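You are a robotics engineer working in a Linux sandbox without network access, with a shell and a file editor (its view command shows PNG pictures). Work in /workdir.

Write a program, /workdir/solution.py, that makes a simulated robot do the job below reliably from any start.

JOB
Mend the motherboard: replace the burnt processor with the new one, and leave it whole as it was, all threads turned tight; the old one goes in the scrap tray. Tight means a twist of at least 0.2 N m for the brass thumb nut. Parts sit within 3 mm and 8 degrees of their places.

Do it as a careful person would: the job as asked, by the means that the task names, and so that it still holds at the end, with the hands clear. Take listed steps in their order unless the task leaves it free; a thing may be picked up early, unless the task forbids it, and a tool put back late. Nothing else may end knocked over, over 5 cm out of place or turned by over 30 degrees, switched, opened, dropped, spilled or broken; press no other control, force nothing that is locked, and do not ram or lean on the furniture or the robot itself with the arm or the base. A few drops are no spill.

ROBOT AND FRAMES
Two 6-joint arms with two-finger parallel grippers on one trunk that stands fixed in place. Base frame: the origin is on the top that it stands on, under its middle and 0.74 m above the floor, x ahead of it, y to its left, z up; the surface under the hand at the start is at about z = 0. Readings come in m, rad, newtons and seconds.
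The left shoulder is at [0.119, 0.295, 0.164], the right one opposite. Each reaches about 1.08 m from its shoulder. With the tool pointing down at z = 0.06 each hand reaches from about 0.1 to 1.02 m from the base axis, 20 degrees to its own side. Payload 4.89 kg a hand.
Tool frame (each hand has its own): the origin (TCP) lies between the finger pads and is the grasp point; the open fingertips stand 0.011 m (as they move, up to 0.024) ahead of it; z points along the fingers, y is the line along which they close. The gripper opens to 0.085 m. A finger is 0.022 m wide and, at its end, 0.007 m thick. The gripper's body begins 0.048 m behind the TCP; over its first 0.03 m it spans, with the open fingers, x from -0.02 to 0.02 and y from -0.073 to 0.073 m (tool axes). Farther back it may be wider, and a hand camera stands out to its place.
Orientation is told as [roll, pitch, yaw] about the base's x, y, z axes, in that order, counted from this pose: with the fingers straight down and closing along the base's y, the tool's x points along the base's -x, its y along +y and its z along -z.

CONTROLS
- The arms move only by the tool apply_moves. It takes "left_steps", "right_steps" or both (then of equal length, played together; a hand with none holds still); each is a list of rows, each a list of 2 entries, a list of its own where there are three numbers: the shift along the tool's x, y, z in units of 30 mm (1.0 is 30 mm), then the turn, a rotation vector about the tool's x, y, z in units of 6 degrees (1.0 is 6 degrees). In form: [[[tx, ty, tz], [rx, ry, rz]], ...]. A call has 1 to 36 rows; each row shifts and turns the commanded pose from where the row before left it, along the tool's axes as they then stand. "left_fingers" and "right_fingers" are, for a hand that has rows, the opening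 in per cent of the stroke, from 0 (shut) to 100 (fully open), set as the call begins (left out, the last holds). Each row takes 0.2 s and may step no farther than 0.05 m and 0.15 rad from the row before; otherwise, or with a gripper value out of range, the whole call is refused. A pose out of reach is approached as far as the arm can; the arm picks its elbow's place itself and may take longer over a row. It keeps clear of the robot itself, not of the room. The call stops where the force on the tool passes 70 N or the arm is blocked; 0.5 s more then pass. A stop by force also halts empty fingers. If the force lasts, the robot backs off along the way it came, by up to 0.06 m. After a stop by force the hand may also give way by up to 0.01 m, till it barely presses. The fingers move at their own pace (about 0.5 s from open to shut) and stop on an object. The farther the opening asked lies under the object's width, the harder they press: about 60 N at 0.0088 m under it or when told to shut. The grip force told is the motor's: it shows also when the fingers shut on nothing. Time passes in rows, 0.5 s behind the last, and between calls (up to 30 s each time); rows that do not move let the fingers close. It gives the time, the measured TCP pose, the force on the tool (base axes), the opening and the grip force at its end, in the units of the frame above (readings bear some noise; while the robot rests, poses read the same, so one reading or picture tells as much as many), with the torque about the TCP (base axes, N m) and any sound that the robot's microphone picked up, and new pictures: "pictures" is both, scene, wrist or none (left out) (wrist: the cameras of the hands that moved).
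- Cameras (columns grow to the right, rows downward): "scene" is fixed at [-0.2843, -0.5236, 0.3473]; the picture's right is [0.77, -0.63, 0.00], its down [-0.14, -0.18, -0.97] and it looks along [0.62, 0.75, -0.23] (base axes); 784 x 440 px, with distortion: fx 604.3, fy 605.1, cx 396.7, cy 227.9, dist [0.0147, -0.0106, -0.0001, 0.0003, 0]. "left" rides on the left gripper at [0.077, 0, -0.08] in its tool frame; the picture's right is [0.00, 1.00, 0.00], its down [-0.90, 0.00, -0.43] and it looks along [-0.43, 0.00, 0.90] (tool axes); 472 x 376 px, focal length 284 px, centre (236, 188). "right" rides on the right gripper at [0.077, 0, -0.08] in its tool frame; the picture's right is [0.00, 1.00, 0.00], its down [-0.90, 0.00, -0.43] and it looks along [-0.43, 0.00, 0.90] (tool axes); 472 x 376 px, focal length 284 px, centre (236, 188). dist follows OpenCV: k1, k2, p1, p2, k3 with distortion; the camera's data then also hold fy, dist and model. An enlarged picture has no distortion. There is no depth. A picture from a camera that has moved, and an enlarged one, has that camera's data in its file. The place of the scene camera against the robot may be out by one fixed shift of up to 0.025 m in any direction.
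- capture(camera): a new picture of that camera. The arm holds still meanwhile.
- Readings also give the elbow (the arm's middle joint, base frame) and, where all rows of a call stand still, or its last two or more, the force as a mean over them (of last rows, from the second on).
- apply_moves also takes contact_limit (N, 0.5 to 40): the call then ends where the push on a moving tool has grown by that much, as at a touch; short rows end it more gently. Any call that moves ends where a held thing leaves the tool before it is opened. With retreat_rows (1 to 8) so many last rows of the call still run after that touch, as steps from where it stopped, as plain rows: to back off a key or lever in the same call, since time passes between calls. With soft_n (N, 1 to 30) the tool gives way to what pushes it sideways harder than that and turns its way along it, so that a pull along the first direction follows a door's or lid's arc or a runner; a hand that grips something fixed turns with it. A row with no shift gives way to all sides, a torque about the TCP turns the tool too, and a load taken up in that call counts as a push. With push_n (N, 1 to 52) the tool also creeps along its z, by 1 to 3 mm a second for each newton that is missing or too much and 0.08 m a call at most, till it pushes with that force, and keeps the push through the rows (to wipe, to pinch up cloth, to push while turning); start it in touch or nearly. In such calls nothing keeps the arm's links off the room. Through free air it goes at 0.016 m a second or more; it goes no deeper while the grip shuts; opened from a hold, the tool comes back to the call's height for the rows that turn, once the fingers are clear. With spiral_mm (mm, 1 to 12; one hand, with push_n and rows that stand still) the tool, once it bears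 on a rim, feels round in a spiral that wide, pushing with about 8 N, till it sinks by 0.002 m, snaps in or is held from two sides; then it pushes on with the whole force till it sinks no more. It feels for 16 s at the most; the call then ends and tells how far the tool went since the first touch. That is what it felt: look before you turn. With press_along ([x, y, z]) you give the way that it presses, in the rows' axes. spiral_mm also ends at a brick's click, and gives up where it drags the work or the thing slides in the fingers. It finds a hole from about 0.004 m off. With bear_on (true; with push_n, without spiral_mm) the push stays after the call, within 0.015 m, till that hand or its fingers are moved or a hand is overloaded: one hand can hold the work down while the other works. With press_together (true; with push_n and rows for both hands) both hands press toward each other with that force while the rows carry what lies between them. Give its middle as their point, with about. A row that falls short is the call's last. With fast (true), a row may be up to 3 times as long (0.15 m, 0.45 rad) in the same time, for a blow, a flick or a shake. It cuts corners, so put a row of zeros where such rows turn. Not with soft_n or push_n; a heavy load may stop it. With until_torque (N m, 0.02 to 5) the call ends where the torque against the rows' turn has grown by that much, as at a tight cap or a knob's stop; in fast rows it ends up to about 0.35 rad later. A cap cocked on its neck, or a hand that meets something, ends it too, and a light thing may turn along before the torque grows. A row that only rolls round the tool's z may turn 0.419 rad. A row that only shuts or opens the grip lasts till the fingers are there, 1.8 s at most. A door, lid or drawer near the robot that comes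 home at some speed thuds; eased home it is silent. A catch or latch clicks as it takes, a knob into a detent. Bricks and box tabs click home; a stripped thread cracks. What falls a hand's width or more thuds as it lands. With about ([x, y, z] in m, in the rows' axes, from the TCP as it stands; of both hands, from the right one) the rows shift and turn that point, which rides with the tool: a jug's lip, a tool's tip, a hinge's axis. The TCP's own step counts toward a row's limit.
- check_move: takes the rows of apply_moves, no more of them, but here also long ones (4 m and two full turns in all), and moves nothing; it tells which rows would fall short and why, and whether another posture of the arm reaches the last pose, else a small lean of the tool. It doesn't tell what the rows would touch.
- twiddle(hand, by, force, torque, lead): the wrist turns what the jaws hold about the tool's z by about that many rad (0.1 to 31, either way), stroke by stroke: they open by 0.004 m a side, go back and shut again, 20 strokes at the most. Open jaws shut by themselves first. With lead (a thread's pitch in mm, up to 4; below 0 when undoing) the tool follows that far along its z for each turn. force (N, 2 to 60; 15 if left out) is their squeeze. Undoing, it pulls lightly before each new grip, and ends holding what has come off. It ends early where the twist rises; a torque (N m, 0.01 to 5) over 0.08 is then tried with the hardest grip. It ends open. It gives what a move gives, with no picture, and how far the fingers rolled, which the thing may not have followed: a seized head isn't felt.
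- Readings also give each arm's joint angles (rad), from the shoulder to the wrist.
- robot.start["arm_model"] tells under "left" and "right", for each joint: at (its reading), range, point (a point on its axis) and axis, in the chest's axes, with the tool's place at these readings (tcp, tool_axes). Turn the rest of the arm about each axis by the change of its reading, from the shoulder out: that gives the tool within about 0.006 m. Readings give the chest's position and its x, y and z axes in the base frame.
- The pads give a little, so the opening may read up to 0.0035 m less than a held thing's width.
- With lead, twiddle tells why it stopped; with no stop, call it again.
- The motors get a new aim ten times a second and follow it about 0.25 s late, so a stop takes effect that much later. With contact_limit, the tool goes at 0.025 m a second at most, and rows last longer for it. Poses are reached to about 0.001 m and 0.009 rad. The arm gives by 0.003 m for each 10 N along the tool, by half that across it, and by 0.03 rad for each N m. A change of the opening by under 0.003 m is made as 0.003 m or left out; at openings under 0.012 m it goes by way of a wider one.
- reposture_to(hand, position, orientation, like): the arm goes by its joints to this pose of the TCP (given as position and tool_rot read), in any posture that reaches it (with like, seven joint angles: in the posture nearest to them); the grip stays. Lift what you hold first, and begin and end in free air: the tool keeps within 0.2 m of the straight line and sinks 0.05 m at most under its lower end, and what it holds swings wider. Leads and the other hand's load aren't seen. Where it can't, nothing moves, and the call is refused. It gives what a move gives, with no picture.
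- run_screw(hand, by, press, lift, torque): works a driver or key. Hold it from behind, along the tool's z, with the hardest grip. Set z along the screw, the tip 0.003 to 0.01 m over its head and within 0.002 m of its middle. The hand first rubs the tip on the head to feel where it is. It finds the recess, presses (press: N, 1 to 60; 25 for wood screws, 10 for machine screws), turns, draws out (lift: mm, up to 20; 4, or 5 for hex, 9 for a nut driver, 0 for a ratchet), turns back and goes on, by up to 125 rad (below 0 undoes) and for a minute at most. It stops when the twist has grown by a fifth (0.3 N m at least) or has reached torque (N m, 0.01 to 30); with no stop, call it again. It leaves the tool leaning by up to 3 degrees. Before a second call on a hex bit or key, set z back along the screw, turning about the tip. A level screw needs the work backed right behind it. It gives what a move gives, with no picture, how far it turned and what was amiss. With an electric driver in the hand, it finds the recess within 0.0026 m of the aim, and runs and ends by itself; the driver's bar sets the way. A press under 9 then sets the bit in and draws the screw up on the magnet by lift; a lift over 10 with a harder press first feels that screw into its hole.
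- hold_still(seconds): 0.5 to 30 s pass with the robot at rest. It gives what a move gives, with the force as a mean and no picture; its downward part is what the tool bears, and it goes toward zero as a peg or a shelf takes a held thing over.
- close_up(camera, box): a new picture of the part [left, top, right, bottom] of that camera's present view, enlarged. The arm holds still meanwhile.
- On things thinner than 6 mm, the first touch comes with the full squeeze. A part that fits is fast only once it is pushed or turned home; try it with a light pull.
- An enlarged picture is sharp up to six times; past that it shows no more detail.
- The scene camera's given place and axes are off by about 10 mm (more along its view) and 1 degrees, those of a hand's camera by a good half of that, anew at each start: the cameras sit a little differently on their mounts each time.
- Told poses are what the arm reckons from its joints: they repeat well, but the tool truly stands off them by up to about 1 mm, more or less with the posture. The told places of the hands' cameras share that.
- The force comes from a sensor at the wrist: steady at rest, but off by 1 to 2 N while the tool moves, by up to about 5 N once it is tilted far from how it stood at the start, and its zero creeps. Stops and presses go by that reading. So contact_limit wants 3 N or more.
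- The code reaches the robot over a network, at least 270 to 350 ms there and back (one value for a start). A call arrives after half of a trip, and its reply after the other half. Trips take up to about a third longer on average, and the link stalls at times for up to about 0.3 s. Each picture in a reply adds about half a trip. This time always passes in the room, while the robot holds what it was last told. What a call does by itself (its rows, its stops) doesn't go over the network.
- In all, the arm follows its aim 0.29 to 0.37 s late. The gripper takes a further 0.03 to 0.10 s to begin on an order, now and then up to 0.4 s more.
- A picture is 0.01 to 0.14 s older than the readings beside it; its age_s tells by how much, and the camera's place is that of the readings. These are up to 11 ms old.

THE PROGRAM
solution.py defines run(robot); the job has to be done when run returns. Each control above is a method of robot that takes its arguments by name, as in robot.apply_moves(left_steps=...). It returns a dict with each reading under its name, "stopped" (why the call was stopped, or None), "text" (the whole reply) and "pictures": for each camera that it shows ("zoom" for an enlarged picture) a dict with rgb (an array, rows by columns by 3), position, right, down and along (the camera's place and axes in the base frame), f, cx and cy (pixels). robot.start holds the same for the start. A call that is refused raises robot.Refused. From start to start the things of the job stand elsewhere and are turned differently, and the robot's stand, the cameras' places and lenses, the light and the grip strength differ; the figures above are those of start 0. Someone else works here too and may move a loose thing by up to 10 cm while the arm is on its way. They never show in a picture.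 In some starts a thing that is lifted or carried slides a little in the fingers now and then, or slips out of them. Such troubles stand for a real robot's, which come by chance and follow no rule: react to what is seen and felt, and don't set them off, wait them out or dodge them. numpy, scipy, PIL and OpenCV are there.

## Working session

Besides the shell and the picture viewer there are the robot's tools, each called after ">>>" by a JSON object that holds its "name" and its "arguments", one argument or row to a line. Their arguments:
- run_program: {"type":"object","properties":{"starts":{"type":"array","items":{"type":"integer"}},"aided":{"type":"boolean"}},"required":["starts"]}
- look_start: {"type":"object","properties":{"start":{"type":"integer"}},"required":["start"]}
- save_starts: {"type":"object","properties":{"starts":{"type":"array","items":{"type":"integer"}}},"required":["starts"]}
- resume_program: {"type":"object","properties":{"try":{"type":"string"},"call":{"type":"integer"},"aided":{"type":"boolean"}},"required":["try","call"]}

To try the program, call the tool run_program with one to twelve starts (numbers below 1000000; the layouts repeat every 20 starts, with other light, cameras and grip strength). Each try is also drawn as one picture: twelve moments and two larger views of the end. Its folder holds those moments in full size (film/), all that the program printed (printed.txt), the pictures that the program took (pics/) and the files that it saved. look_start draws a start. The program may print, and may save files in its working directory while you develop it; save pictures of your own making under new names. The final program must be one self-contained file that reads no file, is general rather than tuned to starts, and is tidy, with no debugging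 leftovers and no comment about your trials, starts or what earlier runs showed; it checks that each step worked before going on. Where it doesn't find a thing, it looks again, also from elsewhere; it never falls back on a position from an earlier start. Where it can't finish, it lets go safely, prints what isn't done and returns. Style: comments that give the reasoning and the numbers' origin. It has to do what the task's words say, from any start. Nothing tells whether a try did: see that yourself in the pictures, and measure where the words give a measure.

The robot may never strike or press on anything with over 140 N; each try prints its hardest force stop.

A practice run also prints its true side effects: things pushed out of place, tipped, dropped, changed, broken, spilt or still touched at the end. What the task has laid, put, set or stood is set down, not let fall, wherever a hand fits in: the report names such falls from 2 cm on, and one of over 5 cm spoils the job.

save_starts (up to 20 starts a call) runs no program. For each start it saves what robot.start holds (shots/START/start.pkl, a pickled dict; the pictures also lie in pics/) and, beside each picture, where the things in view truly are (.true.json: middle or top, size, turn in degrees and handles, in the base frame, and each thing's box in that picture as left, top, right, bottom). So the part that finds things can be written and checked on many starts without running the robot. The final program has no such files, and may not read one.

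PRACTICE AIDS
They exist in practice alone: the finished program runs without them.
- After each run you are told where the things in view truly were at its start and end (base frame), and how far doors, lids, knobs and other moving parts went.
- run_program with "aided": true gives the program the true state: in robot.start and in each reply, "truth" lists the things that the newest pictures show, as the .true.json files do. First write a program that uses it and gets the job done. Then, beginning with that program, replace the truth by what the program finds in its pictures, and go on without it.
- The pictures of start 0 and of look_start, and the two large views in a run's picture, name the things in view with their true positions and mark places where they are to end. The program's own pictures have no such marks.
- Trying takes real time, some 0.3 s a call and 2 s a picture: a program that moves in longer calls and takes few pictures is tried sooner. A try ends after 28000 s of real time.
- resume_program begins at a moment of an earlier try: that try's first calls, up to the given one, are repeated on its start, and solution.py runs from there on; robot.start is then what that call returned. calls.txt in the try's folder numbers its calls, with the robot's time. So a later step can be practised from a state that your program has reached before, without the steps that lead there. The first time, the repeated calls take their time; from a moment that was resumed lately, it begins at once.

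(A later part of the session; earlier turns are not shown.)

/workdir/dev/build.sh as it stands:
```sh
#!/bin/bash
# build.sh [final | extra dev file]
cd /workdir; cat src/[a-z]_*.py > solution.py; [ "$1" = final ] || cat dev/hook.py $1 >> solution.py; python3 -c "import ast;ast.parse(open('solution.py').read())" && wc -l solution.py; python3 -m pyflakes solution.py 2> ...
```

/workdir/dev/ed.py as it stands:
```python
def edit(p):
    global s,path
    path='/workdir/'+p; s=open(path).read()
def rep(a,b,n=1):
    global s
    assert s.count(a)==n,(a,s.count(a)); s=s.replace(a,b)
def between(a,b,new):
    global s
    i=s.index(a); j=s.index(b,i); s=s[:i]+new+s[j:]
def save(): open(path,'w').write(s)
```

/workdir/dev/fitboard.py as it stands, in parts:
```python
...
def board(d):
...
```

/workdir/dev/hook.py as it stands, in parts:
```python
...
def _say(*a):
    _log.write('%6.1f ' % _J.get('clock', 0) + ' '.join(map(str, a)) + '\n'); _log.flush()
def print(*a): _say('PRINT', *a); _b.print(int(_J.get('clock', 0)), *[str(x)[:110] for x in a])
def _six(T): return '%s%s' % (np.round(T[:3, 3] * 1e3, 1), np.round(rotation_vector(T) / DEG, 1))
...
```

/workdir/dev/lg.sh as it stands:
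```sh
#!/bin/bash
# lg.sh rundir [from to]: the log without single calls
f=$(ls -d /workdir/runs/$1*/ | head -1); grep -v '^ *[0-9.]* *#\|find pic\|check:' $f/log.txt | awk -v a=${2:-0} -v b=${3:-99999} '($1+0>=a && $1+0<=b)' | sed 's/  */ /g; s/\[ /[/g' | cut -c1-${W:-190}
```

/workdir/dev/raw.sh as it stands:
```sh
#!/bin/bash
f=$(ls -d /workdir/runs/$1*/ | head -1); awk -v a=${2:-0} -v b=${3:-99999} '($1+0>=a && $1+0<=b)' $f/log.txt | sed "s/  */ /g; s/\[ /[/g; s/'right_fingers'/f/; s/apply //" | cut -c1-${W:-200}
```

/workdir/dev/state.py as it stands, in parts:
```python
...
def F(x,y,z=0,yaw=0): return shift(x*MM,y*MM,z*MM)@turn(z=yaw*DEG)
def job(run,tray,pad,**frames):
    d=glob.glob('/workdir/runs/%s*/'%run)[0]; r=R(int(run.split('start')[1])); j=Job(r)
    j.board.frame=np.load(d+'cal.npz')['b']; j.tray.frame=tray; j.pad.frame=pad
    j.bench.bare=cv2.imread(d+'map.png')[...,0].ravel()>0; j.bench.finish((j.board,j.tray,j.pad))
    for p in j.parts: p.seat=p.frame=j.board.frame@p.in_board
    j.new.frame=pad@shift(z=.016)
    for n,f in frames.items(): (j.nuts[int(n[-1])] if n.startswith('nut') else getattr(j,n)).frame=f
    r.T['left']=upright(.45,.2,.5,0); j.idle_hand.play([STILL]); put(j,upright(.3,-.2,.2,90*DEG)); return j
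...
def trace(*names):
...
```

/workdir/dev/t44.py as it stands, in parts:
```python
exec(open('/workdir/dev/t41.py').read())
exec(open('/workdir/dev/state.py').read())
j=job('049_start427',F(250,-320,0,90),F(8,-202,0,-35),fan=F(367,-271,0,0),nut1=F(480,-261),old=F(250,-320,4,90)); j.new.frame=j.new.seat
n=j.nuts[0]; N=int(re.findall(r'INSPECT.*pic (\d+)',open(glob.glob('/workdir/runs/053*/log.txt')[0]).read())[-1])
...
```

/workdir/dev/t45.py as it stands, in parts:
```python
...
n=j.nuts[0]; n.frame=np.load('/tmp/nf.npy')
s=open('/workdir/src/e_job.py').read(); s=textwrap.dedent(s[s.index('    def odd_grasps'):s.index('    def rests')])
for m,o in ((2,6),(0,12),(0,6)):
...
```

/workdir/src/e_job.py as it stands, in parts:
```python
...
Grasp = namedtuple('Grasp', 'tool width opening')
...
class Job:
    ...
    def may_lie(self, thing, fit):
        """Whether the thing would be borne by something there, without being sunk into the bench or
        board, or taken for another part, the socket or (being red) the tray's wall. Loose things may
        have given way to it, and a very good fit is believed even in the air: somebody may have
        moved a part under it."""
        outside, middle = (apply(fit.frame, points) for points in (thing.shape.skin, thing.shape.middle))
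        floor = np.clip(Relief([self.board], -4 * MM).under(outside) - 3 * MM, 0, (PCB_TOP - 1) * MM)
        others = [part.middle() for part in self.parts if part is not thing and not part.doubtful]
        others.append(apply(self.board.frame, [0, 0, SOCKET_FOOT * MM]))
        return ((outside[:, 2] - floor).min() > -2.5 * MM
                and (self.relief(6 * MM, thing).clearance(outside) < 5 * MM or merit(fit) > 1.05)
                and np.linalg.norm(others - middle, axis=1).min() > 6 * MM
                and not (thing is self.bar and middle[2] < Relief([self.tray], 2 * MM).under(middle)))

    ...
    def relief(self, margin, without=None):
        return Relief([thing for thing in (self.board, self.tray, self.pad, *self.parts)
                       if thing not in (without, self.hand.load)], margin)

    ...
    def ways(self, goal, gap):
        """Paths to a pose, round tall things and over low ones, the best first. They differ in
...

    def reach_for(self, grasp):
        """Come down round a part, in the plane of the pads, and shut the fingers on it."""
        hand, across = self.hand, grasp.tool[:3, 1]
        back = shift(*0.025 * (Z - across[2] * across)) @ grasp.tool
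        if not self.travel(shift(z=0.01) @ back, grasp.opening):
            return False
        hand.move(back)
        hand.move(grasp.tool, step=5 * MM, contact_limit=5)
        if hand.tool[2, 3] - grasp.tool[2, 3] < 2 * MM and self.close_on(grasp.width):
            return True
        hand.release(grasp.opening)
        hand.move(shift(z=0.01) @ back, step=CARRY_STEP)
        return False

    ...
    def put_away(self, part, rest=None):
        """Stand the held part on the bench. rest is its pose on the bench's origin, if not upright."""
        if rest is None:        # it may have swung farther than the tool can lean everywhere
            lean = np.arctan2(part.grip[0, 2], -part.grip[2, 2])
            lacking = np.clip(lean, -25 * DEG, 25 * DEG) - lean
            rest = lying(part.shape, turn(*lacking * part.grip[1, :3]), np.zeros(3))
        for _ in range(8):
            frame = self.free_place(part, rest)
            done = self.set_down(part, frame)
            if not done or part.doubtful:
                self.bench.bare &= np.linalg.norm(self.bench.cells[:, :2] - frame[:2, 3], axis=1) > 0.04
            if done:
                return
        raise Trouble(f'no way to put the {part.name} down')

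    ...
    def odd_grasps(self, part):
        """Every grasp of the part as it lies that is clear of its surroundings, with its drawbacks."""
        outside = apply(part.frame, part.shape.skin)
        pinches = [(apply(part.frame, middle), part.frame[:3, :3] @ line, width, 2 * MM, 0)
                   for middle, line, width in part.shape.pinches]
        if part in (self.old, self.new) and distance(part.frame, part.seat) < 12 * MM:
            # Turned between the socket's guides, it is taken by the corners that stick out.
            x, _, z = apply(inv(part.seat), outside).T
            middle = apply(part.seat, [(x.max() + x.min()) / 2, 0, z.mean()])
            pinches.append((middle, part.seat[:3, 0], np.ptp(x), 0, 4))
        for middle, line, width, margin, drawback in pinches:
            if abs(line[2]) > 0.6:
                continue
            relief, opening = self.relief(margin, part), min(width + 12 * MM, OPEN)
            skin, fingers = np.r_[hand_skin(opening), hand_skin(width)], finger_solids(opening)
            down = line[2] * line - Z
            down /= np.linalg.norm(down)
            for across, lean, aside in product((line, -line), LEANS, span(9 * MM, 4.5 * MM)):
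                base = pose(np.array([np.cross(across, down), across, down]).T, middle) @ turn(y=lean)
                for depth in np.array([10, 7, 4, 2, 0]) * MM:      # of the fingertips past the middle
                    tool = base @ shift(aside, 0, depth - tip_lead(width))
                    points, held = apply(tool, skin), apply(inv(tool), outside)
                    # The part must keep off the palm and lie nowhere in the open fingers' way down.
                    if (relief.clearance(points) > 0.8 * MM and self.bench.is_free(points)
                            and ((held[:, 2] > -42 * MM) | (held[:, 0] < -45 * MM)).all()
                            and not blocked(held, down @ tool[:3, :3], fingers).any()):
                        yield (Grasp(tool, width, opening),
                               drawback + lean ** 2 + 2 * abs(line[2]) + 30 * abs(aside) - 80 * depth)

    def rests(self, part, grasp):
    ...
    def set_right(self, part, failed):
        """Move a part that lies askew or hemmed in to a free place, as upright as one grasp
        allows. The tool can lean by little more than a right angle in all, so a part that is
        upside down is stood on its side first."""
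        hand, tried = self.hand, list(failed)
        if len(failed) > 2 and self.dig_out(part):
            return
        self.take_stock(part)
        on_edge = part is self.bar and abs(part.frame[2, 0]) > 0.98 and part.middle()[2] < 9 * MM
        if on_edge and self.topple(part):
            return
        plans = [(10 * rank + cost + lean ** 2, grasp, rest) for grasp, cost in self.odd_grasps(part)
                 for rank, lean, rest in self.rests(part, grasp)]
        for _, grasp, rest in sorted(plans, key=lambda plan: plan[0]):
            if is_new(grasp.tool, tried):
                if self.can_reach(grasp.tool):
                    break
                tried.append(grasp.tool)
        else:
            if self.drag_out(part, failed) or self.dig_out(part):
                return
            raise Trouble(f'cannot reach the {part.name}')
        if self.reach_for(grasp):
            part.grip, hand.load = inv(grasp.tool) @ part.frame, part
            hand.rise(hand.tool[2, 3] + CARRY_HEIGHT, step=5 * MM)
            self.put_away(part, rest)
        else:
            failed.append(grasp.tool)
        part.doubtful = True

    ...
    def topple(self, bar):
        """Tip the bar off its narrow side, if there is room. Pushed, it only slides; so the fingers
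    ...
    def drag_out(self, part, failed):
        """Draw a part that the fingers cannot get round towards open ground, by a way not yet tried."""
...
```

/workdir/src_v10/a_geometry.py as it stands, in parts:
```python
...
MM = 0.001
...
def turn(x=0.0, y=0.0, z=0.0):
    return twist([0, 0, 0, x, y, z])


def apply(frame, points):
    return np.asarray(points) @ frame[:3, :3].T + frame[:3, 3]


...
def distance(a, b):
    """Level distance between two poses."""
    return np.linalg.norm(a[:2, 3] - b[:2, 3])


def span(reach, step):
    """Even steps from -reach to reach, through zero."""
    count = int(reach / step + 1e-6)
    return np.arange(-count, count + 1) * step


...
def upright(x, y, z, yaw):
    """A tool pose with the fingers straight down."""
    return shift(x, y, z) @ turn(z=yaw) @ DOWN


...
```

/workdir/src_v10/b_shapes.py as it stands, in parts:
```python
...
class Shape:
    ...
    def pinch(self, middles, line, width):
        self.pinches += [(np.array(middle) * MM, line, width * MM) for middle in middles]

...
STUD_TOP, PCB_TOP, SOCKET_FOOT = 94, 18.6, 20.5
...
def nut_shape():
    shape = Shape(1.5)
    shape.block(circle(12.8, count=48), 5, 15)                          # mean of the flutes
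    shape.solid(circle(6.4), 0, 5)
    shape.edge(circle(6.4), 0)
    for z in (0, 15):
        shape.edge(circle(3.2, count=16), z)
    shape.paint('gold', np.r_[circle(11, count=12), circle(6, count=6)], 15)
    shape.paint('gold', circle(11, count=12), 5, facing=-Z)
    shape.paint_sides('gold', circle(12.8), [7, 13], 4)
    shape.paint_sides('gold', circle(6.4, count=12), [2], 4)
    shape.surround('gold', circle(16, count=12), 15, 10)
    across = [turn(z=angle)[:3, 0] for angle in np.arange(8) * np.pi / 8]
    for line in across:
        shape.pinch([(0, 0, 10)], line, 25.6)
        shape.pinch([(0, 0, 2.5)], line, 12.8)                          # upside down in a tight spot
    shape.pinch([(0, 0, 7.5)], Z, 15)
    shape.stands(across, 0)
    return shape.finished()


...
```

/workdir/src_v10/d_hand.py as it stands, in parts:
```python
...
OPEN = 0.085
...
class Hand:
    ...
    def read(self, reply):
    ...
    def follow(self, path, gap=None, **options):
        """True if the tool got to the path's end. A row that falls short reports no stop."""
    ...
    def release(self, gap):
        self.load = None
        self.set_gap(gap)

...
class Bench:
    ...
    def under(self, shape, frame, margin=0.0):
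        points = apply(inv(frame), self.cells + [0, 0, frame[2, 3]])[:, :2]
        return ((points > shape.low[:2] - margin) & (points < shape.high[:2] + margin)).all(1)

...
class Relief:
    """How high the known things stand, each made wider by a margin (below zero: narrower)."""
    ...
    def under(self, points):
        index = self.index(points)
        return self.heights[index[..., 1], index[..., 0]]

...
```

```bash
cd /workdir && cat dev/t41.py; sed -n 1,135p src/b_shapes.py; grep -n "class Relief" -A45 src/*.py | cut -d- -f3- | head -70
```

```text
__name__='x'; exec(open('/workdir/dev/t40.py').read())
SH={'fan':(fan_shape(),np.pi),'nut':(nut_shape(),0),'bar':(bar_shape(),np.pi),'sink':(sink_shape(),np.pi),'burnt':(processor_shape('brown','olive'),2*np.pi),'new':(processor_shape('grey','green'),2*np.pi)}
def cases():
    out=[]; seen=set()
    for d in sorted(glob.glob('/workdir/runs/0[4-9]*/')):
        if not glob.glob(d+'log.txt') or not glob.glob(d+'pics/*zoom.png') or not glob.glob(d+'cal.npz'): continue
        for l in open(d+'log.txt'):
            m=re.search(r'INSPECT (.*) (True|False) at \[([^\]]*)\] pic (\d+).* T (.*)',l)
            if not m: continue
            key=next((k for k in SH if k in m[1]),None); place=np.array(m[3].split(),float)
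            for t in re.finditer(r'\[([^\]]*)\] y(\S+) t(\d+)',m[5]):
                c=np.array(t[1].split(),float); sig=(d.split('start')[1],key,tuple(np.round(c/6)),int(t[3])//15,m[2],tuple(np.round(place/12)))
                if key and np.abs(c-place)[:2].max()<24 and sig not in seen:
                    seen.add(sig); out.append((d.split('/')[-2],int(m[4]),key,place*MM,c*MM,int(t[3])))
    return out
def judge(c,fits):
    sh=SH[c[2]][0]; ok=[f for f in fits if apply(f.frame,sh.skin)[:,2].min()>-2.5*MM] or fits
    f=max(ok,key=merit); e=np.linalg.norm(apply(f.frame,sh.middle)-c[4])*1e3; t=tilt_of(f.frame)/DEG
    dt=abs(t-c[5]) if c[2]!='bar' else min(abs(t-c[5]),abs(180-t-c[5]))
    return e<3.5 and dt<10, merit(f), f.colour, e, dt
def test(fn,cs,name):
    n=0; t0=time.process_time()
    for c in cs:
        r=judge(c,fn(views(c[0],c[1]),*SH[c[2]],c[3])); good=r[0] and r[1]>.95 and r[2]>.3; n+=good
        if not good: print('  ',c[0][4:],c[1],c[2],np.round(c[4]*1e3),c[5],'ok' if r[0] else 'WRONG','m %.2f col %.2f e %.1f dt %.0f'%r[1:],flush=True)
    print(name,n,'of',len(cs),'%.0fs'%(time.process_time()-t0),flush=True)
# ---------------------------------------------------------------------------- models

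COLOURS = ('bench', 'green', 'red', 'pink', 'gold', 'brown', 'olive', 'grey', 'light', 'dark')


def rectangle(x0, x1, y0, y1):
    return np.array([[x0, y0], [x1, y0], [x1, y1], [x0, y1]], float)


def box(half_x, half_y):
    return rectangle(-half_x, half_x, -half_y, half_y)


def circle(radius, x=0.0, y=0.0, count=24):
    angle = (np.arange(count) + 0.5) * 2 * np.pi / count
    return np.c_[x + radius * np.cos(angle), y + radius * np.sin(angle)]


def rounded(x0, x1, y0, y1, radius):
    """A rectangle with round corners."""
    centres = rectangle(x0 + radius, x1 - radius, y0 + radius, y1 - radius)[[2, 3, 0, 1]]
    return np.repeat(centres, 4, axis=0) + circle(radius, count=16)


def along(outline, step):
    """Points about a step apart on a closed outline, and its direction at each."""
    points, directions = [], []
    for a, b in zip(outline, np.roll(outline, -1, axis=0)):
        length = np.linalg.norm(b - a)
        count = max(1, round(length / step))
        points += [a + (b - a) * (k + 0.5) / count for k in range(count)]
        directions += [(b - a) / length] * count
    return np.array(points), np.array(directions)


def prism(outline, z0, z1):
    """A convex, anticlockwise outline drawn up from z0 to z1, as planes (normals, offsets)."""
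    side = np.roll(outline, -1, axis=0) - outline
    normals = np.c_[side[:, 1], -side[:, 0]] / np.linalg.norm(side, axis=1)[:, None]
    offsets = np.r_[(normals * outline).sum(1), z1, -z0] * MM
    return np.r_[np.c_[normals, np.zeros(len(side))], [[0, 0, 1], [0, 0, -1]]], offsets


def blocked(points, eye, solids):
    """Which points have one of the solids between them and the eye."""
    result = np.zeros(len(points), bool)
    for normals, offsets in solids:
        rate = (eye - points) @ normals.T
        rate[np.abs(rate) < 1e-12] = 1e-12
        crossing = (offsets - 0.1 * MM - points @ normals.T) / rate
        enters = np.where(rate < 0, crossing, 0).max(1)
        leaves = np.where(rate > 0, crossing, 1).min(1)
        result |= enters < leaves
    return result


class Shape:
    """What a thing looks like: edges, solids that hide edges, and spots of known colour.
    Its origin is the middle of its foot, with z up and y along the line of the studs."""

    def __init__(self, step):
        self.step = step
        self.solids, self.hulls = [], []        # as planes, and as corners
        self.skin = np.zeros((0, 3))            # as points, too dense for a stud to pass between
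        self.points, self.directions = np.zeros((0, 3)), np.zeros((0, 3))
        self.spots, self.colours, self.weights = np.zeros((0, 3)), np.zeros(0, int), np.zeros(0)
        self.facing = np.zeros((0, 3))          # of each spot; zero for those beside the thing
        self.pinches = []       # where it can be gripped: (middle, closing line, width)
        self.downs = []         # what it can stand on: (direction, grasps that it takes to right it)
        self.ways_up = [np.eye(4)]      # the same as turns, without those that look alike
        self.tipping = 0        # let go at up to this tilt, it falls upright

    def edge(self, outline, z, step=None):
        points, directions = along(outline, step or self.step)
        self.points = np.r_[self.points, np.c_[points, np.full(len(points), z)] * MM]
        self.directions = np.r_[self.directions, np.c_[directions, np.zeros(len(points))]]

    def solid(self, outline, z0, z1):
        normals, offsets = prism(outline, z0, z1)
        hull = np.array([[x, y, z] for x, y in outline for z in (z0, z1)]) * MM
        counts = (np.ptp(hull, axis=0) // 0.015 + 2).astype(int)
        grid = lattice(*map(np.linspace, hull.min(0), hull.max(0), counts))
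        self.solids.append((normals, offsets))
        self.hulls.append(hull)
        self.skin = np.r_[self.skin, hull, grid[(grid @ normals.T < offsets + 0.1 * MM).all(1)]]

    def block(self, outline, z0, z1):
        self.solid(outline, z0, z1)
        self.edge(outline, z0)
        self.edge(outline, z1)

    def paint(self, colour, spots, z, weight=1.0, facing=Z):
        """The spots have this colour; with a weight below zero they have another."""
        count = len(spots)
        self.spots = np.r_[self.spots, np.c_[np.array(spots), np.full(count, z)] * MM]
        self.colours = np.r_[self.colours, [COLOURS.index(colour)] * count]
        self.weights = np.r_[self.weights, [weight / count] * count]
        self.facing = np.r_[self.facing, np.broadcast_to(facing, (count, 3))]

    def paint_sides(self, colour, outline, heights, step):
        """About a third of the sides faces up when the thing has fallen over."""
        spots, directions = along(outline, step)
        for z in heights:
            self.paint(colour, spots, z, 3 / len(heights), np.cross(np.c_[directions, 0 * spots[:, 0]], Z))

    def surround(self, colour, outline, height, step, weight=1.0):
        """The thing's colour ends within this outline, which keeps it from matching larger things."""
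        for z in (0, height):
            self.paint(colour, along(outline, step)[0], z, -weight / 2, facing=0)

    def upright_edge(self, x, y, z0, z1):
        heights = np.linspace(z0, z1, 5)[1:-1]
        self.points = np.r_[self.points, lattice([x], [y], heights) * MM]
        self.directions = np.r_[self.directions, [[0, 0, 1]] * len(heights)]

    def pinch(self, middles, line, width):
        self.pinches += [(np.array(middle) * MM, line, width * MM) for middle in middles]

    def stands(self, sides, tipping):
        self.downs = [(-Z, 0), (Z, 2)] + [(sign * side, 1) for side in sides for sign in (-1, 1)]
        self.ways_up += [turn(x=np.pi)] + [turn(*np.cross(Z, side) * np.pi / 2) for side in sides[:2]]
        self.tipping = tipping * DEG

    def finished(self):
        """Edges along x, y and z each fix other things, so the rarer kind counts for more."""
        kind = np.abs(self.directions).argmax(1)
        self.worth = np.bincount(kind)[kind] ** -0.7
        self.worth /= self.worth.sum()
        self.low, self.high = self.points.min(0), self.points.max(0)
        self.low[2] = 0
        self.middle = (self.low + self.high) / 2
        self.radius = np.linalg.norm(self.points - self.middle, axis=1).max()
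        self.moved = np.zeros_like(self.points)
        return self

src/d_hand.py:267:class Relief:
    """How high the known things stand, each made wider by a margin (below zero: narrower)."""
    CELL, CORNER, SIZE = 2 * MM, np.array([-0.15, -1.0]), np.array([500, 1000])

    def __init__(self, things, margin):
        heights = np.zeros(self.SIZE[::-1], np.float32)
        hulls = [apply(thing.frame, hull) for thing in things for hull in thing.body.hulls]
        for hull in sorted(hulls, key=lambda hull: hull[:, 2].max()):
            cv2.fillConvexPoly(heights, cv2.convexHull(self.index(hull)), hull[:, 2].max())
        size = 2 * round(abs(margin) / self.CELL) + 1
        self.heights = (cv2.dilate if margin > 0 else cv2.erode)(heights, np.ones((size, size), np.uint8))

    def index(self, points):
        index = np.round((points[..., :2] - self.CORNER) / self.CELL)
        return np.clip(index, 0, self.SIZE - 1).astype(np.int32)

    def under(self, points):
        index = self.index(points)
        return self.heights[index[..., 1], index[..., 0]]

    def clearance(self, points):
        """How far the points could sink."""
        return (points[:, 2] - self.under(points)).min()

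    def is_clear(self, points, height):
        """Whether the points are that high over any thing; the bare bench does not count."""
        under = self.under(points)
        return ((under == 0) | (points[:, 2] > under + height)).all()
```

```bash
cd /workdir && python3 - <<'E'
exec(open('dev/ed.py').read())
edit('src/e_job.py')
rep("""        floor = np.clip(Relief([self.board], -4 * MM).under(outside) - 3 * MM, 0, (PCB_TOP - 1) * MM)
""","""        floor = (PCB_TOP - 1) * MM * (Relief([self.board], -4 * MM).under(outside) > (PCB_TOP - 1) * MM)
""")
rep("""        \"\"\"Every grasp of the part as it lies that is clear of its surroundings, with its drawbacks.\"\"\"
        outside = apply(part.frame, part.shape.skin)
        pinches = [(apply(part.frame, middle), part.frame[:3, :3] @ line, width, 2 * MM, 0)
                   for middle, line, width in part.shape.pinches]
""","""        \"\"\"Every grasp of the part as it lies that is clear of its surroundings, with its drawbacks.
        One with no margin and little play round the part is a last resort.\"\"\"
        outside = apply(part.frame, part.shape.skin)
        pinches = [(apply(part.frame, middle), part.frame[:3, :3] @ line, width, *terms)
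                   for middle, line, width in part.shape.pinches
                   for terms in ((2 * MM, 12 * MM, 0), (0, 6 * MM, 30))]
""")
rep("""np.ptp(x), 0, 4))
        for middle, line, width, margin, drawback in pinches:""","""np.ptp(x), 0, 12 * MM, 4))
        asides = np.linspace(-1, 1, 5) * (9 if part.period else 6) * MM     # a round thing squirts out sooner
        for middle, line, width, margin, play, drawback in pinches:""")
rep("""self.relief(margin, part), min(width + 12 * MM, OPEN)""","""self.relief(margin, part), min(width + play, OPEN)""")
rep("""LEANS, span(9 * MM, 4.5 * MM)):""","""LEANS, asides):""")
rep("""        if on_edge and self.topple(part):
            return
""","""        if on_edge and self.topple(part) or len(failed) % 4 == 3 and self.drag_out(part, failed):
            return
""")
rep("""        upside down is stood on its side first.\"\"\"""","""        upside down is stood on its side first. After three failures other means get their turn.\"\"\"""")
save()
E
cat > dev/t50.py <<'E'
exec(open('/workdir/dev/state.py').read())
trace('drag_out','stroke','reach_for','free_place')
for sink in (True,False):
  for x,y in ((199,-49),(199,-43),(197.5,-52),(199,-55.4)):
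    fr=dict(fan=F(366,-271),nut1=F(480,-260),old=F(250,-319,4))
    if not sink: fr.update(bar=F(160,130,0,45),sink=F(370,-400))
    j=job('049_start427',F(250,-320,0,0),F(8,-202,0,-35),**fr)
    j.nuts[0].frame=F(x,y,33.6)@turn(x=np.pi); t=time.process_time()
    print('sink',sink,x,y)
    try: j.set_right(j.nuts[0],[])
    except Exception as e: print(repr(e))
    print('%.1f s'%(time.process_time()-t))
E
python3 dev/t50.py 2>&1 | cut -c1-160; grep -n "def set_gap" -A22 src/d_hand.py; grep -n "def release" -A14 src/d_hand.py
```

```text
sink True 199 -49
   stroke first thumb nut 0 [ 0.015 -0.003  0.   ] [ 1.571  0.     3.142 -1.571  0.785  2.356 -0.785 -2.356] -> False 0.0s
   stroke first thumb nut [ 0.007 -0.001  0.   ] [ 0.015 -0.003  0.   ] [ 1.571  0.     3.142 -1.571  0.785  2.356 -0.785 -2.356] -> True 0.0s
   drag_out first thumb nut -> True 0.1s
1.0 s
sink True 199 -43
   stroke first thumb nut 0 [0.015 0.003 0.   ] [ 1.571  0.     3.142 -1.571  0.785  2.356 -0.785 -2.356] -> False 0.0s
   stroke first thumb nut [0.007 0.001 0.   ] [0.015 0.003 0.   ] [ 1.571  0.     3.142 -1.571  0.785  2.356 -0.785 -2.356] -> True 0.0s
   drag_out first thumb nut -> True 0.0s
1.0 s
sink True 197.5 -52
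   stroke first thumb nut 0 [0.015 0.003 0.   ] [ 1.571  0.     3.142 -1.571  0.785  2.356 -0.785 -2.356] -> False 0.0s
   stroke first thumb nut [0.007 0.001 0.   ] [0.015 0.003 0.   ] [ 1.571  0.     3.142 -1.571  0.785  2.356 -0.785 -2.356] -> True 0.0s
   drag_out first thumb nut -> True 0.0s
1.0 s
sink True 199 -55.4
   stroke first thumb nut 0 [0.015 0.003 0.   ] [ 1.571  0.     3.142 -1.571  0.785  2.356 -0.785 -2.356] -> False 0.0s
   stroke first thumb nut [0.007 0.001 0.   ] [0.015 0.003 0.   ] [ 1.571  0.     3.142 -1.571  0.785  2.356 -0.785 -2.356] -> True 0.0s
   drag_out first thumb nut -> True 0.0s
1.0 s
sink False 199 -49
   reach_for [199.  -54.5  55. ] [ 15.7 -15.7  89. ] w13 -> True 0.0s
   free_place first thumb nut [ 7.5  0.  15.2] [ 69.3 -69.3 -69.3] -> [ 312.5 -530.    15.2] [69.3 69.3 69.3] 0.1s
1.4 s
sink False 199 -43
AttributeError("'R' object has no attribute 'close_up'")
0.0 s
sink False 197.5 -52
   reach_for [197.5 -57.5  55. ] [ 15.7 -15.7  89. ] w13 -> True 0.0s
   free_place first thumb nut [ 7.5  0.  15.2] [ 69.3 -69.3 -69.3] -> [ 312.5 -530.    15.2] [69.3 69.3 69.3] 0.1s
1.3 s
sink False 199 -55.4
   reach_for [196.9 -60.5  55. ] [ 11.8 -17.6  66.8] w13 -> True 0.0s
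   free_place first thumb nut [ 7.5 -0.  15.2] [ 85.5 -57.1 -85.5] -> [ 472.9 -433.1   15.2] [ 91.9  -0.  -35.2] 0.0s
1.2 s
147:    def set_gap(self, gap):
148-        self.play([STILL], gap)
149-
150-    def release(self, gap):
151-        self.load = None
152-        self.set_gap(gap)
153-
154-    def roll(self, angle, sink=0.0, **options):
155-        """Turn about the fingers' direction (clockwise from above), sinking evenly meanwhile."""
156-        count = max(1, int(np.ceil(abs(angle) / ROW_ROLL)))
157-        depths = np.diff(np.round(np.linspace(0, sink, count + 1), 4))
158-        return self.play([[[0, 0, float(depth / 0.03)], [0, 0, float(angle / count / (6 * DEG))]]
159-                          for depth in depths], **options)
160-
161-    def can_follow(self, path):
162-        """The check takes longer rows than a move, so every few poses will do."""
163-        path = path[::-(len(path) // 16 + 1)][::-1]
164-        text = self.robot.check_move(**{f'{self.side}_steps': self.rows(path)})['text']
165-        return 'every row is in reach' in text
166-
167-    def can_reach(self, goal, *beyond):
168-        """Whether the arm can go to the goal from straight above, and on from there."""
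169-        if abs(self.wrist_at(goal)) > WRIST_RANGE:
150:    def release(self, gap):
151-        self.load = None
152-        self.set_gap(gap)
153-
154-    def roll(self, angle, sink=0.0, **options):
155-        """Turn about the fingers' direction (clockwise from above), sinking evenly meanwhile."""
156-        count = max(1, int(np.ceil(abs(angle) / ROW_ROLL)))
157-        depths = np.diff(np.round(np.linspace(0, sink, count + 1), 4))
158-        return self.play([[[0, 0, float(depth / 0.03)], [0, 0, float(angle / count / (6 * DEG))]]
159-                          for depth in depths], **options)
160-
161-    def can_follow(self, path):
162-        """The check takes longer rows than a move, so every few poses will do."""
163-        path = path[::-(len(path) // 16 + 1)][::-1]
164-        text = self.robot.check_move(**{f'{self.side}_steps': self.rows(path)})['text']
```

```bash
cd /workdir && dev/build.sh dev/auto.py; cat dev/drops.py dev/stack.py
```

```text
2277 solution.py
# drop what is carried, at random places on the way
_drop = {'count': {}, 'P': 0.35, 'MAX': 1, 'SALT': 3}
_travel = Job.travel
def _travel2(self, goal, gap=None):
    hand, part = self.hand, self.hand.load
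    rng = _drop.setdefault('rng', np.random.default_rng(int(abs(self.eye.mount_error[0, 3]) * 1e5) + 1000 * _drop.get('SALT', 0)))
    if part and _drop['count'].get(part.name, 0) < _drop['MAX'] and rng.random() < _drop['P']:
        path = next(filter(hand.can_follow, self.ways(goal, None)), None)
        if path is not None:
            _drop['count'][part.name] = _drop['count'].get(part.name, 0) + 1
            near = [k for k, T in enumerate(path) if self.relief(0.01).under(T[:3, 3]) > 0]
            k = rng.choice(near) if near and rng.random() < 0.7 else rng.integers(len(path))
            hand.follow(path[:k + 1]); _say('  PRINT DROP', part.name, _six(hand.tool @ part.grip))
            hand.release(hand.gap + 0.006); raise Dropped
    return _travel(self, goal, gap)
Job.travel = _travel2
# as if somebody had moved a loose part onto the place that is chosen next
_drop.update(P=0.22, SALT=5)
_fp = Job.free_place; _st = {'n': 0}
def _fp2(self, part, rest):
    frame = _fp(self, part, rest)
    rng = _st.setdefault('rng', np.random.default_rng(int(abs(self.eye.mount_error[1, 3]) * 1e5)))
    loose = [p for p in self.parts[:5] if p is not part and p.frame[2, 3] < .002 and not p.doubtful and p.name not in _st]
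    if loose and _st['n'] < 2 and _st.get('last') is not part and rng.random() < 0.5:
        victim = loose[rng.integers(len(loose))]; true = victim.frame; _st['n'] += 1; _st[victim.name] = 1; _st['last'] = part
        victim.frame = shift(*0.1 * unit((frame - true)[:2, 3])) @ true
        frame = shift(*(true - frame)[:2, 3] + rng.uniform(-.025, .025, 2)) @ frame
        _say('  PRINT STACK', part.name, 'on', victim.name, _six(true), _six(frame))
    return frame
Job.free_place = _fp2
def print(*a):
    _say('PRINT', *a)
    if 'Looking' not in a[0] and 'slipped' not in a[0]: _b.print(int(_J.get('clock', 0)), str(a[0])[:90])
```

>>> {"name": "resume_program", "arguments": {
  "try": "049_start427",
  "call": 588,
  "aided": true
}}

```text
start 427: the program ran to its end; ended at 2374 s after 648 calls; force stops 0; side effects: none; picture: runs/057_start427/film.png
truly, at the start (base frame, m): heat sink middle [0.165, -0.05, 0.044], turned -90.0 degrees; clamp bar middle [0.165, -0.05, 0.06], turned -90.0 degrees; brass thumb nut middle [0.165, 0.0, 0.073], turned -90.0 degrees; brass thumb nut middle [0.165, -0.1, 0.073], turned -90.0 degrees; cooling fan middle [0.165, -0.05, 0.083], turned -90.0 degrees; cooler leaflet middle [0.405, 0.067, 0.133], turned -82.0 degrees; scrap tray middle [0.25, -0.32, 0.013], turned -90.0 degrees
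truly, at the end (base frame, m): new processor middle [0.165, -0.05, 0.029], turned -90.0 degrees; heat sink middle [0.37, -0.4, 0.013], turned -90.0 degrees; clamp bar middle [0.16, 0.13, 0.005], turned -45.0 degrees; brass thumb nut middle [0.48, -0.261, 0.008], turned 61.0 degrees; brass thumb nut middle [0.475, -0.443, 0.008], turned 98.0 degrees; cooling fan middle [0.367, -0.271, 0.015], turned -89.0 degrees; burnt processor middle [0.25, -0.319, 0.007], turned -180.0 degrees; scrap tray inside top [0.25, -0.32, 0.004], turned -90.0 degrees; scrap tray middle [0.25, -0.32, 0.013], turned -90.0 degrees; cooler leaflet middle [0.405, 0.067, 0.133], turned -82.0 degrees
0 Looking for the first thumb nut.
1069 Looking for the first thumb nut.
1119 Looking for the first thumb nut.
1144 Taking the cooler off to get at the first thumb nut.
1218 Looking for the first thumb nut.
1289 Looking for the first thumb nut.
1359 Looking for the first thumb nut.
1434 Looking for the first thumb nut.
1510 Looking for the first thumb nut.
1577 Looking for the first thumb nut.
1648 Looking for the first thumb nut.
1730 Looking for the first thumb nut.
1808 Looking for the first thumb nut.
1881 Looking for the first thumb nut.
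1950 Looking for the first thumb nut.
2025 Looking for the first thumb nut.
2098 Looking for the first thumb nut.
2166 Looking for the first thumb nut.
2232 Looking for the first thumb nut.
2302 Looking for the first thumb nut.
2370 cannot grip the first thumb nut
```

```bash
cd /workdir && W=250 dev/lg.sh "057*427" | grep -v "LOCATE\|PRINT Look\|SUSPECTS\|TAKE_STOCK\|NUT \|MISFIT\|SIGHT\|SET_DOWN\|FREE_PL\|SET_RIGHT" | sed 's/T \[480 -261 8\] y61.0 t0//; s/first thumb nut//' | sed -n 3,70p | cut -c1-200
```

```text
 0.0 SCREW_ON 
 0.0 PUT_ON 
 0.0 PICK 
1044.1 INSPECT  True at [196. -47. 25.] pic 16 best mid [199.9 -44.4 23.5] tilt 11 col 0.70 met 0.71 t 7 took mid [199. -45. 29.] tilt 169  [199 -45 28] y138.0 t168
1044.1 DRAG_OUT 
1093.0 INSPECT  True at [203. -49. 25.] pic 38 best mid [199. -44.6 28.6] tilt 170 col 0.75 met 0.70 t 7 took mid [199. -45. 29.] tilt 170  [199 -45 28] y139.0 t168
1093.0 DRAG_OUT 
1144.7 INSPECT  True at [202. -42. 0.] pic 60 best mid [197.7 -45.4 28.3] tilt 170 col 0.69 met 0.68 t 7 took mid [198. -45. 28.] tilt 170  [198 -46 28] y146.0 t169
1144.7 PRINT Taking the cooler off to get at the .
1144.7 TAKE_OFF clamp bar
1144.7 PICK clamp bar
1166.1 GRIP clamp bar [165.2 -49. 55.9][0.1 0. 0.2] in tool [0.4 -0.2 27.4] T [165 -49 60] y-90.0 t0
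1169.8 PLACE [160. 130. 0.][0. 0. 45.2]
1184.5 TAKE_OFF heat sink
1184.5 PICK heat sink
1197.2 GRIP heat sink [164.7 -49.4 32. ][0.1 0. 0.1] in tool [0.5 0. 32.9] T [165 -50 44] y-90.0 t0
1199.8 PLACE [370. -400. 0.][0. 0. 0.1]
1218.4 TAKE_OFF 
1218.4 PICK 
1245.5 INSPECT  True at [198. -46. 25.] pic 121 best mid [199.8 -45.7 23.6] tilt 11 col 0.87 met 0.75 t 7 took mid [199. -45. 28.] tilt 169  [199 -46 28] y146.0 t168
1274.3 PLACE [460. -350. 15.][-139.2 -114.1 0. ]
1313.0 INSPECT  True at [460. -349. -0.] pic 154 best mid [459.7 -348.9 2.7] tilt 0 col 1.00 met 0.76 t 7 took mid [460. -349. 8.] tilt 180 T 
1385.5 INSPECT  True at [461. -355. -0.] pic 190 best mid [461.3 -355.7 2.8] tilt 0 col 1.00 met 0.77 t 8 took mid [461. -356. 8.] tilt 180 T 
1462.4 INSPECT  True at [457. -362. -0.] pic 228 best mid [457.5 -361.2 3.2] tilt 0 col 1.00 met 0.76 t 7 took mid [458. -361. 8.] tilt 180  [458 -362 8] y144.0 t180
1535.9 INSPECT  True at [459. -368. -0.] pic 264 best mid [459.2 -367.7 3. ] tilt 0 col 1.00 met 0.79 t 8 took mid [459. -368. 8.] tilt 180 T 
1561.7 DRAG_OUT 
1598.9 INSPECT  True at [459. -376. -0.] pic 298 best mid [459.1 -376.5 3. ] tilt 0 col 1.00 met 0.75 t 8 took mid [459. -377. 8.] tilt 180  [459 -377 8] y139.0 t180
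1678.6 INSPECT  True at [456. -383. -0.] pic 336 best mid [455.6 -383.6 2.8] tilt 0 col 1.00 met 0.78 t 8 took mid [456. -384. 8.] tilt 180  [456 -384 8] y125.0 t180
1758.8 INSPECT  True at [454. -390. -0.] pic 373 best mid [454.4 -389.4 3. ] tilt 0 col 1.00 met 0.74 t 7 took mid [454. -389. 8.] tilt 180 T 
1836.9 INSPECT  True at [454. -396. -0.] pic 410 best mid [454.4 -396. 2.7] tilt 0 col 0.99 met 0.78 t 8 took mid [454. -396. 8.] tilt 180 T 
1866.0 DRAG_OUT 
1905.2 INSPECT  True at [454. -406. -0.] pic 445 best mid [454. -404.8 2.5] tilt 0 col 1.00 met 0.78 t 7 took mid [454. -405. 7.] tilt 180  [454 -406 8] y124.0 t180
1978.6 INSPECT  True at [456. -411. -0.] pic 478 best mid [455.7 -410.6 2.9] tilt 0 col 1.00 met 0.78 t 8 took mid [456. -411. 8.] tilt 180  [456 -411 8] y127.0 t180
2053.8 INSPECT  True at [457. -418. -0.] pic 511 best mid [457.1 -416.6 2.5] tilt 0 col 1.00 met 0.79 t 7 took mid [457. -417. 7.] tilt 180  [457 -417 8] y117.0 t180
2126.0 INSPECT  True at [462. -421. -0.] pic 544 best mid [462.1 -420.8 2.9] tilt 0 col 1.00 met 0.80 t 9 took mid [462. -421. 8.] tilt 180  [462 -422 8] y101.0 t180
2150.9 DRAG_OUT 
2190.2 INSPECT  True at [462. -429. -0.] pic 575 best mid [462. -429. 3.2] tilt 0 col 1.00 met 0.79 t 8 took mid [462. -429. 8.] tilt 180  [462 -430 8] y101.0 t180
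2261.3 INSPECT  True at [463. -435. -0.] pic 604 best mid [463.4 -434.9 3. ] tilt 0 col 1.00 met 0.79 t 9 took mid [463. -435. 8.] tilt 180 T 
2329.9 INSPECT  True at [469. -438. -0.] pic 633 best mid [468.5 -438.5 2.7] tilt 0 col 1.00 met 0.79 t 8 took mid [469. -439. 8.] tilt 180 T 
2370.4 PRINT cannot grip the 
2370.4 WITHDRAW 
```

```bash
cd /workdir && W=170 dev/raw.sh "057*427" 1340 1360 | grep -v find; W=170 dev/raw.sh "057*427" 1415 1435| grep -v find; echo; W=170 dev/raw.sh "056*427" 2049 2068 | grep -v find
```

```text
1351.6 #169 33 {f: 29.2} [456.6 -336.8 69.4] [0.1 -30. -79. ] F [1.1, -1.2, -0.6] Mz 0.05 gap 25.2 0.0 
1353.0 #170 2 [457.8 -336.5 58.9] [0.1 -30. -79. ] F [1.2, -1.7, 0.3] Mz 0.03 gap 25.2 0.1 
1355.4 #171 7 {'contact_limit': 5} [457.5 -337.7 33.9] [0.1 -30. -79. ] F [0.7, -2.2, 0.5] Mz 0.09 gap 25.2 0.0 
1356.8 #172 1 {f: 3.3} [457.6 -336.6 34.9] [0.1 -30. -79. ] F [-0.2, 0.7, 6.1] Mz -0.01 gap 2.4 2.6 
1358.1 #173 1 {f: 29.2} [457.3 -336.8 33.4] [0.1 -30. -79. ] F [0.9, -0.2, 0.2] Mz 0.04 gap 24.8 0.1 
1359.7 #174 3 [458.1 -337.2 69.1] [-0.3 -29.6 -79.3] F [0.6, -1.2, -0.8] Mz 0.07 gap 24.8 0.1 
1359.7 LOCATE first thumb nut
1359.7 PRINT Looking for the first thumb nut.
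1425.1 #205 36 {f: 29.2} [465.4 -344.2 76.9] [-0.1 -29.9 -108.7] F [0.6, -1.3, -0.7] Mz 0.01 gap 24.8 0.0 
1426.5 #206 2 {f: 29.2} [465.8 -344.3 68.5] [-0.1 -29.9 -109.2] F [0.9, -0.4, 0.6] Mz 0.02 gap 24.8 0.0 
1427.8 #207 2 [464.2 -344.3 59.4] [0. -29.9 -108.7] F [1.1, -1.9, -0.4] Mz -0.03 gap 24.8 0.0 
1430.2 #208 7 {'contact_limit': 5} [466. -344.4 33.7] [-0.1 -29.9 -109.2] F [1.2, -2.1, -0.8] Mz -0.05 gap 24.8 0.0 
1431.6 #209 1 {f: 3.3} [466.8 -343.7 35.6] [0. -30. -109.2] F [2.6, 0.1, 2.7] Mz 0.01 gap 0.3 0.0 
1433.0 #210 1 {f: 29.2} [466. -344.7 34. ] [-0.1 -30. -109.2] F [1.1, -0.4, -0.4] Mz 0.0 gap 24.8 0.1 
1434.6 #211 3 [465.6 -344. 69.2] [-0.1 -30. -109.2] F [0.9, -1.5, -1.3] Mz -0.02 gap 24.8 0.0 
1434.6 LOCATE first thumb nut
1434.6 PRINT Looking for the first thumb nut.

2056.3 #491 11 {f: 44.2} [465.8 -338.1 73. ] [0. 0. 65.5] F [0.4, -1.9, 1.7] Mz 0.01 gap 37.6 0.1 
2060.7 #493 15 {f: 44.2} [465.9 -337.5 59.2] [-0.1 59.8 65.5] F [0.7, -0.5, -0.7] Mz 0.02 gap 37.6 0.0 
2062.1 #494 2 [465.5 -338.6 47.6] [-0.1 59.8 65.5] F [1.0, -0.4, -0.7] Mz -0.02 gap 37.6 0.0 
2064.3 #495 6 {'contact_limit': 5} [466.3 -337.5 22.9] [0.1 60.3 65.7] F [0.9, -1.2, 0.0] Mz -0.05 gap 37.6 0.0 
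2065.7 #496 1 {f: 18.4} [466.3 -337.5 23. ] [0.1 60.3 65.7] F [0.6, -1.3, 0.2] Mz -0.04 gap 25.7 52.0 
2067.4 #497 4 [466.1 -337.5 35.1] [0.1 60.3 65.7] F [1.1, -1.7, -1.6] Mz -0.11 gap 25.7 52.1 
2067.4 FREE_PLACE first thumb nut
2067.4 PLACE [466.9 -356.8 15.5][24.6 113.8 113.8]
2067.4 SET_DOWN first thumb nut
```

```bash
cd /workdir && W=170 dev/raw.sh "057*427" 1262 1275 | grep -v find; python3 - <<'E'
exec(open('dev/ed.py').read())
edit('src/b_shapes.py')
rep("""# where it can be gripped: (middle, closing line, width)""","""# where it can be gripped: (middle, closing line, width, is it poor)""")
rep("""    def pinch(self, middles, line, width):
        self.pinches += [(np.array(middle) * MM, line, width * MM) for middle in middles]""","""    def pinch(self, middles, line, width, poor=False):
        self.pinches += [(np.array(middle) * MM, line, width * MM, poor) for middle in middles]""")
rep("""        shape.pinch([(0, 0, 2.5)], line, 12.8)                          #""","""        shape.pinch([(0, 0, 2.5)], line, 12.8, poor=True)               #""")
save()
edit('src/e_job.py')
between("""        One with no margin and little play""","""        if part in (self.old, self.new) and distance(part.frame, part.seat) < 12""","""        A poor pinch, or one with no margin round it, is a last resort, and best made upright.\"\"\"
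        outside = apply(part.frame, part.shape.skin)
        pinches = [(apply(part.frame, middle), part.frame[:3, :3] @ line, width, margin, play,
                    30 * (poor + (not margin)))
                   for middle, line, width, poor in part.shape.pinches
                   for margin, play in ((2 * MM, 12 * MM), (0, 6 * MM))]
""")
rep("""                        yield (Grasp(tool, width, opening),
                               drawback + lean ** 2 + 2 * abs(line[2]) + 30 * abs(aside) - 80 * depth)
""","""                        cost = lean ** 2 + 2 * abs(line[2]) + 30 * abs(aside) - 80 * depth
                        yield Grasp(tool, width, opening), cost + drawback * (1 + abs(lean))
""")
save()
E
cat >> dev/t50.py <<'E'
j=job('049_start427',F(250,-320,0,0),F(8,-202,0,-35),fan=F(366,-71),nut1=F(280,-660),old=F(250,-319,4))
j.nuts[0].frame=F(480,-400,15)@turn(x=np.pi); j.set_right(j.nuts[0],[])
E
python3 dev/t50.py 2>&1 | cut -c1-160 | tail -16; grep -n "pinches" dev/*.py | head
```

```text
1267.6 #128 27 {f: 22.1} [204.6 -46. 92.8] [0. 0. -10.8] F [0.3, -2.2, -0.1] Mz 0.02 gap 18.9 0.0 
1269.0 #129 2 [203. -46.3 82. ] [0. 0. -11.3] F [0.1, -2.2, 0.1] Mz 0.03 gap 18.9 0.0 
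1271.2 #130 6 {'contact_limit': 5} [204.2 -46.7 57.7] [0. 0. -11.3] F [-0.5, -1.6, -0.4] Mz 0.05 gap 18.9 0.0 
1272.5 #131 1 {f: 3.3} [204.2 -46.7 57.9] [0. 0. -11.3] F [-0.1, -1.9, 0.3] Mz 0.04 gap 12.8 46.8 
1274.3 #132 4 [204.2 -46.5 69.7] [0. 0. -11.3] F [0.3, -1.3, 0.2] Mz 0.01 gap 12.8 46.4 
1274.3 FREE_PLACE first thumb nut
1274.3 PLACE [460. -350. 15.][-139.2 -114.1 0. ]
1274.3 SET_DOWN first thumb nut
   reach_for [199.  -49.   55.4] [ -0.  -0. -90.] w13 -> True 0.0s
   free_place first thumb nut [ 0.  0. 15.] [127.3 127.3   0. ] -> [ 460. -350.   15.] [180.  -0.   0.] 0.0s
1.2 s
sink False 199 -43
AttributeError("'R' object has no attribute 'close_up'")
0.0 s
sink False 197.5 -52
   reach_for [197.5 -52.   55.4] [ -0.  -0. -90.] w13 -> True 0.0s
   free_place first thumb nut [ 0.  0. 15.] [127.3 127.3   0. ] -> [ 460. -350.   15.] [180.   0.   0.] 0.0s
1.1 s
sink False 199 -55.4
   reach_for [199.  -55.4  55.4] [   0.    -0.  -112.5] w13 -> True 0.0s
   free_place first thumb nut [ 0.  0. 15.] [100.  149.7   0. ] -> [ 460. -350.   15.] [180.  -0.   0.] 0.0s
1.2 s
   reach_for [ 469.8 -410.2   25. ] [  58.    24.  -124.5] w26 -> True 0.1s
   free_place first thumb nut [-7.5  0.  12.9] [35.2 84.9 35.2] -> [ 470.  -402.5   12.9] [ 84.9  35.2 -35.2] 0.0s
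```

```bash
cd /workdir && dev/build.sh dev/auto.py
```

```text
2278 solution.py
```

>>> {"name": "resume_program", "arguments": {
  "try": "049_start427",
  "call": 588,
  "aided": true
}}

```text
start 427: the program ran to its end; ended at 1636 s after 306 calls; force stops 0; side effects: none; picture: runs/058_start427/film.png
truly, at the start (base frame, m): heat sink middle [0.165, -0.05, 0.044], turned -90.0 degrees; clamp bar middle [0.165, -0.05, 0.06], turned -90.0 degrees; brass thumb nut middle [0.165, 0.0, 0.073], turned -90.0 degrees; brass thumb nut middle [0.165, -0.1, 0.073], turned -90.0 degrees; cooling fan middle [0.165, -0.05, 0.083], turned -90.0 degrees; cooler leaflet middle [0.405, 0.067, 0.133], turned -82.0 degrees; scrap tray middle [0.25, -0.32, 0.013], turned -90.0 degrees
truly, at the end (base frame, m): heat sink middle [0.165, -0.05, 0.045], turned -90.0 degrees; clamp bar middle [0.164, -0.05, 0.061], turned -90.0 degrees; brass thumb nut middle [0.165, -0.1, 0.072], turned -10.0 degrees; cooling fan middle [0.367, -0.271, 0.015], turned -89.0 degrees; burnt processor middle [0.25, -0.319, 0.007], turned -180.0 degrees; scrap tray inside top [0.25, -0.32, 0.004], turned -90.0 degrees; pink pad middle [0.008, -0.202, 0.008], turned -125.0 degrees; cooler leaflet middle [0.405, 0.067, 0.133], turned -82.0 degrees; scrap tray middle [0.25, -0.32, 0.013], turned -90.0 degrees
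0 Looking for the first thumb nut.
1067 Looking for the first thumb nut.
1129 Looking for the first thumb nut.
1209 Looking for the first thumb nut.
1278 Looking for the first thumb nut.
1338 Looking for the first thumb nut.
1425 Looking for the first thumb nut.
1632 steps done
```

```bash
cd /workdir && cat > dev/boarddrops.py <<'E'
# drop nuts (and now and then the bar) over the cooler's surroundings
_drop = {'count': {}}
_travel = Job.travel
def _travel2(self, goal, gap=None):
    hand, part = self.hand, self.hand.load
    rng = _drop.setdefault('rng', np.random.default_rng(int(abs(self.eye.mount_error[0, 3]) * 1e5) + 77))
    if part in (*self.nuts, self.bar) and not _drop['count'].get(part.name) and rng.random() < (0.25 if part is self.bar else 0.5):
        path = next(filter(hand.can_follow, self.ways(goal, None)), None)
        near = [k for k, T in enumerate(path) if distance(T, self.board.frame) < 0.1] if path is not None else []
        if near:
            _drop['count'][part.name] = 1
            hand.follow(path[:rng.choice(near) + 1]); _say('  PRINT DROP', part.name, _six(hand.tool @ part.grip))
            hand.release(hand.gap + 0.006); raise Dropped
    return _travel(self, goal, gap)
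Job.travel = _travel2
def print(*a):
    _say('PRINT', *a)
    if 'Looking' not in a[0]: _b.print(int(_J.get('clock', 0)), str(a[0])[:70])
E
dev/build.sh; timeout 550 python3 dev/mock.py 7 2>&1 | tail -2; dev/build.sh dev/boarddrops.py; df -h /workdir | tail -1; du -sh runs
```

```text
2234 solution.py
764 The motherboard is mended.
767 done 767.6000000000171
2252 solution.py
/dev/vda        252G  3.9G   78G   5% /
2.0G	runs
```

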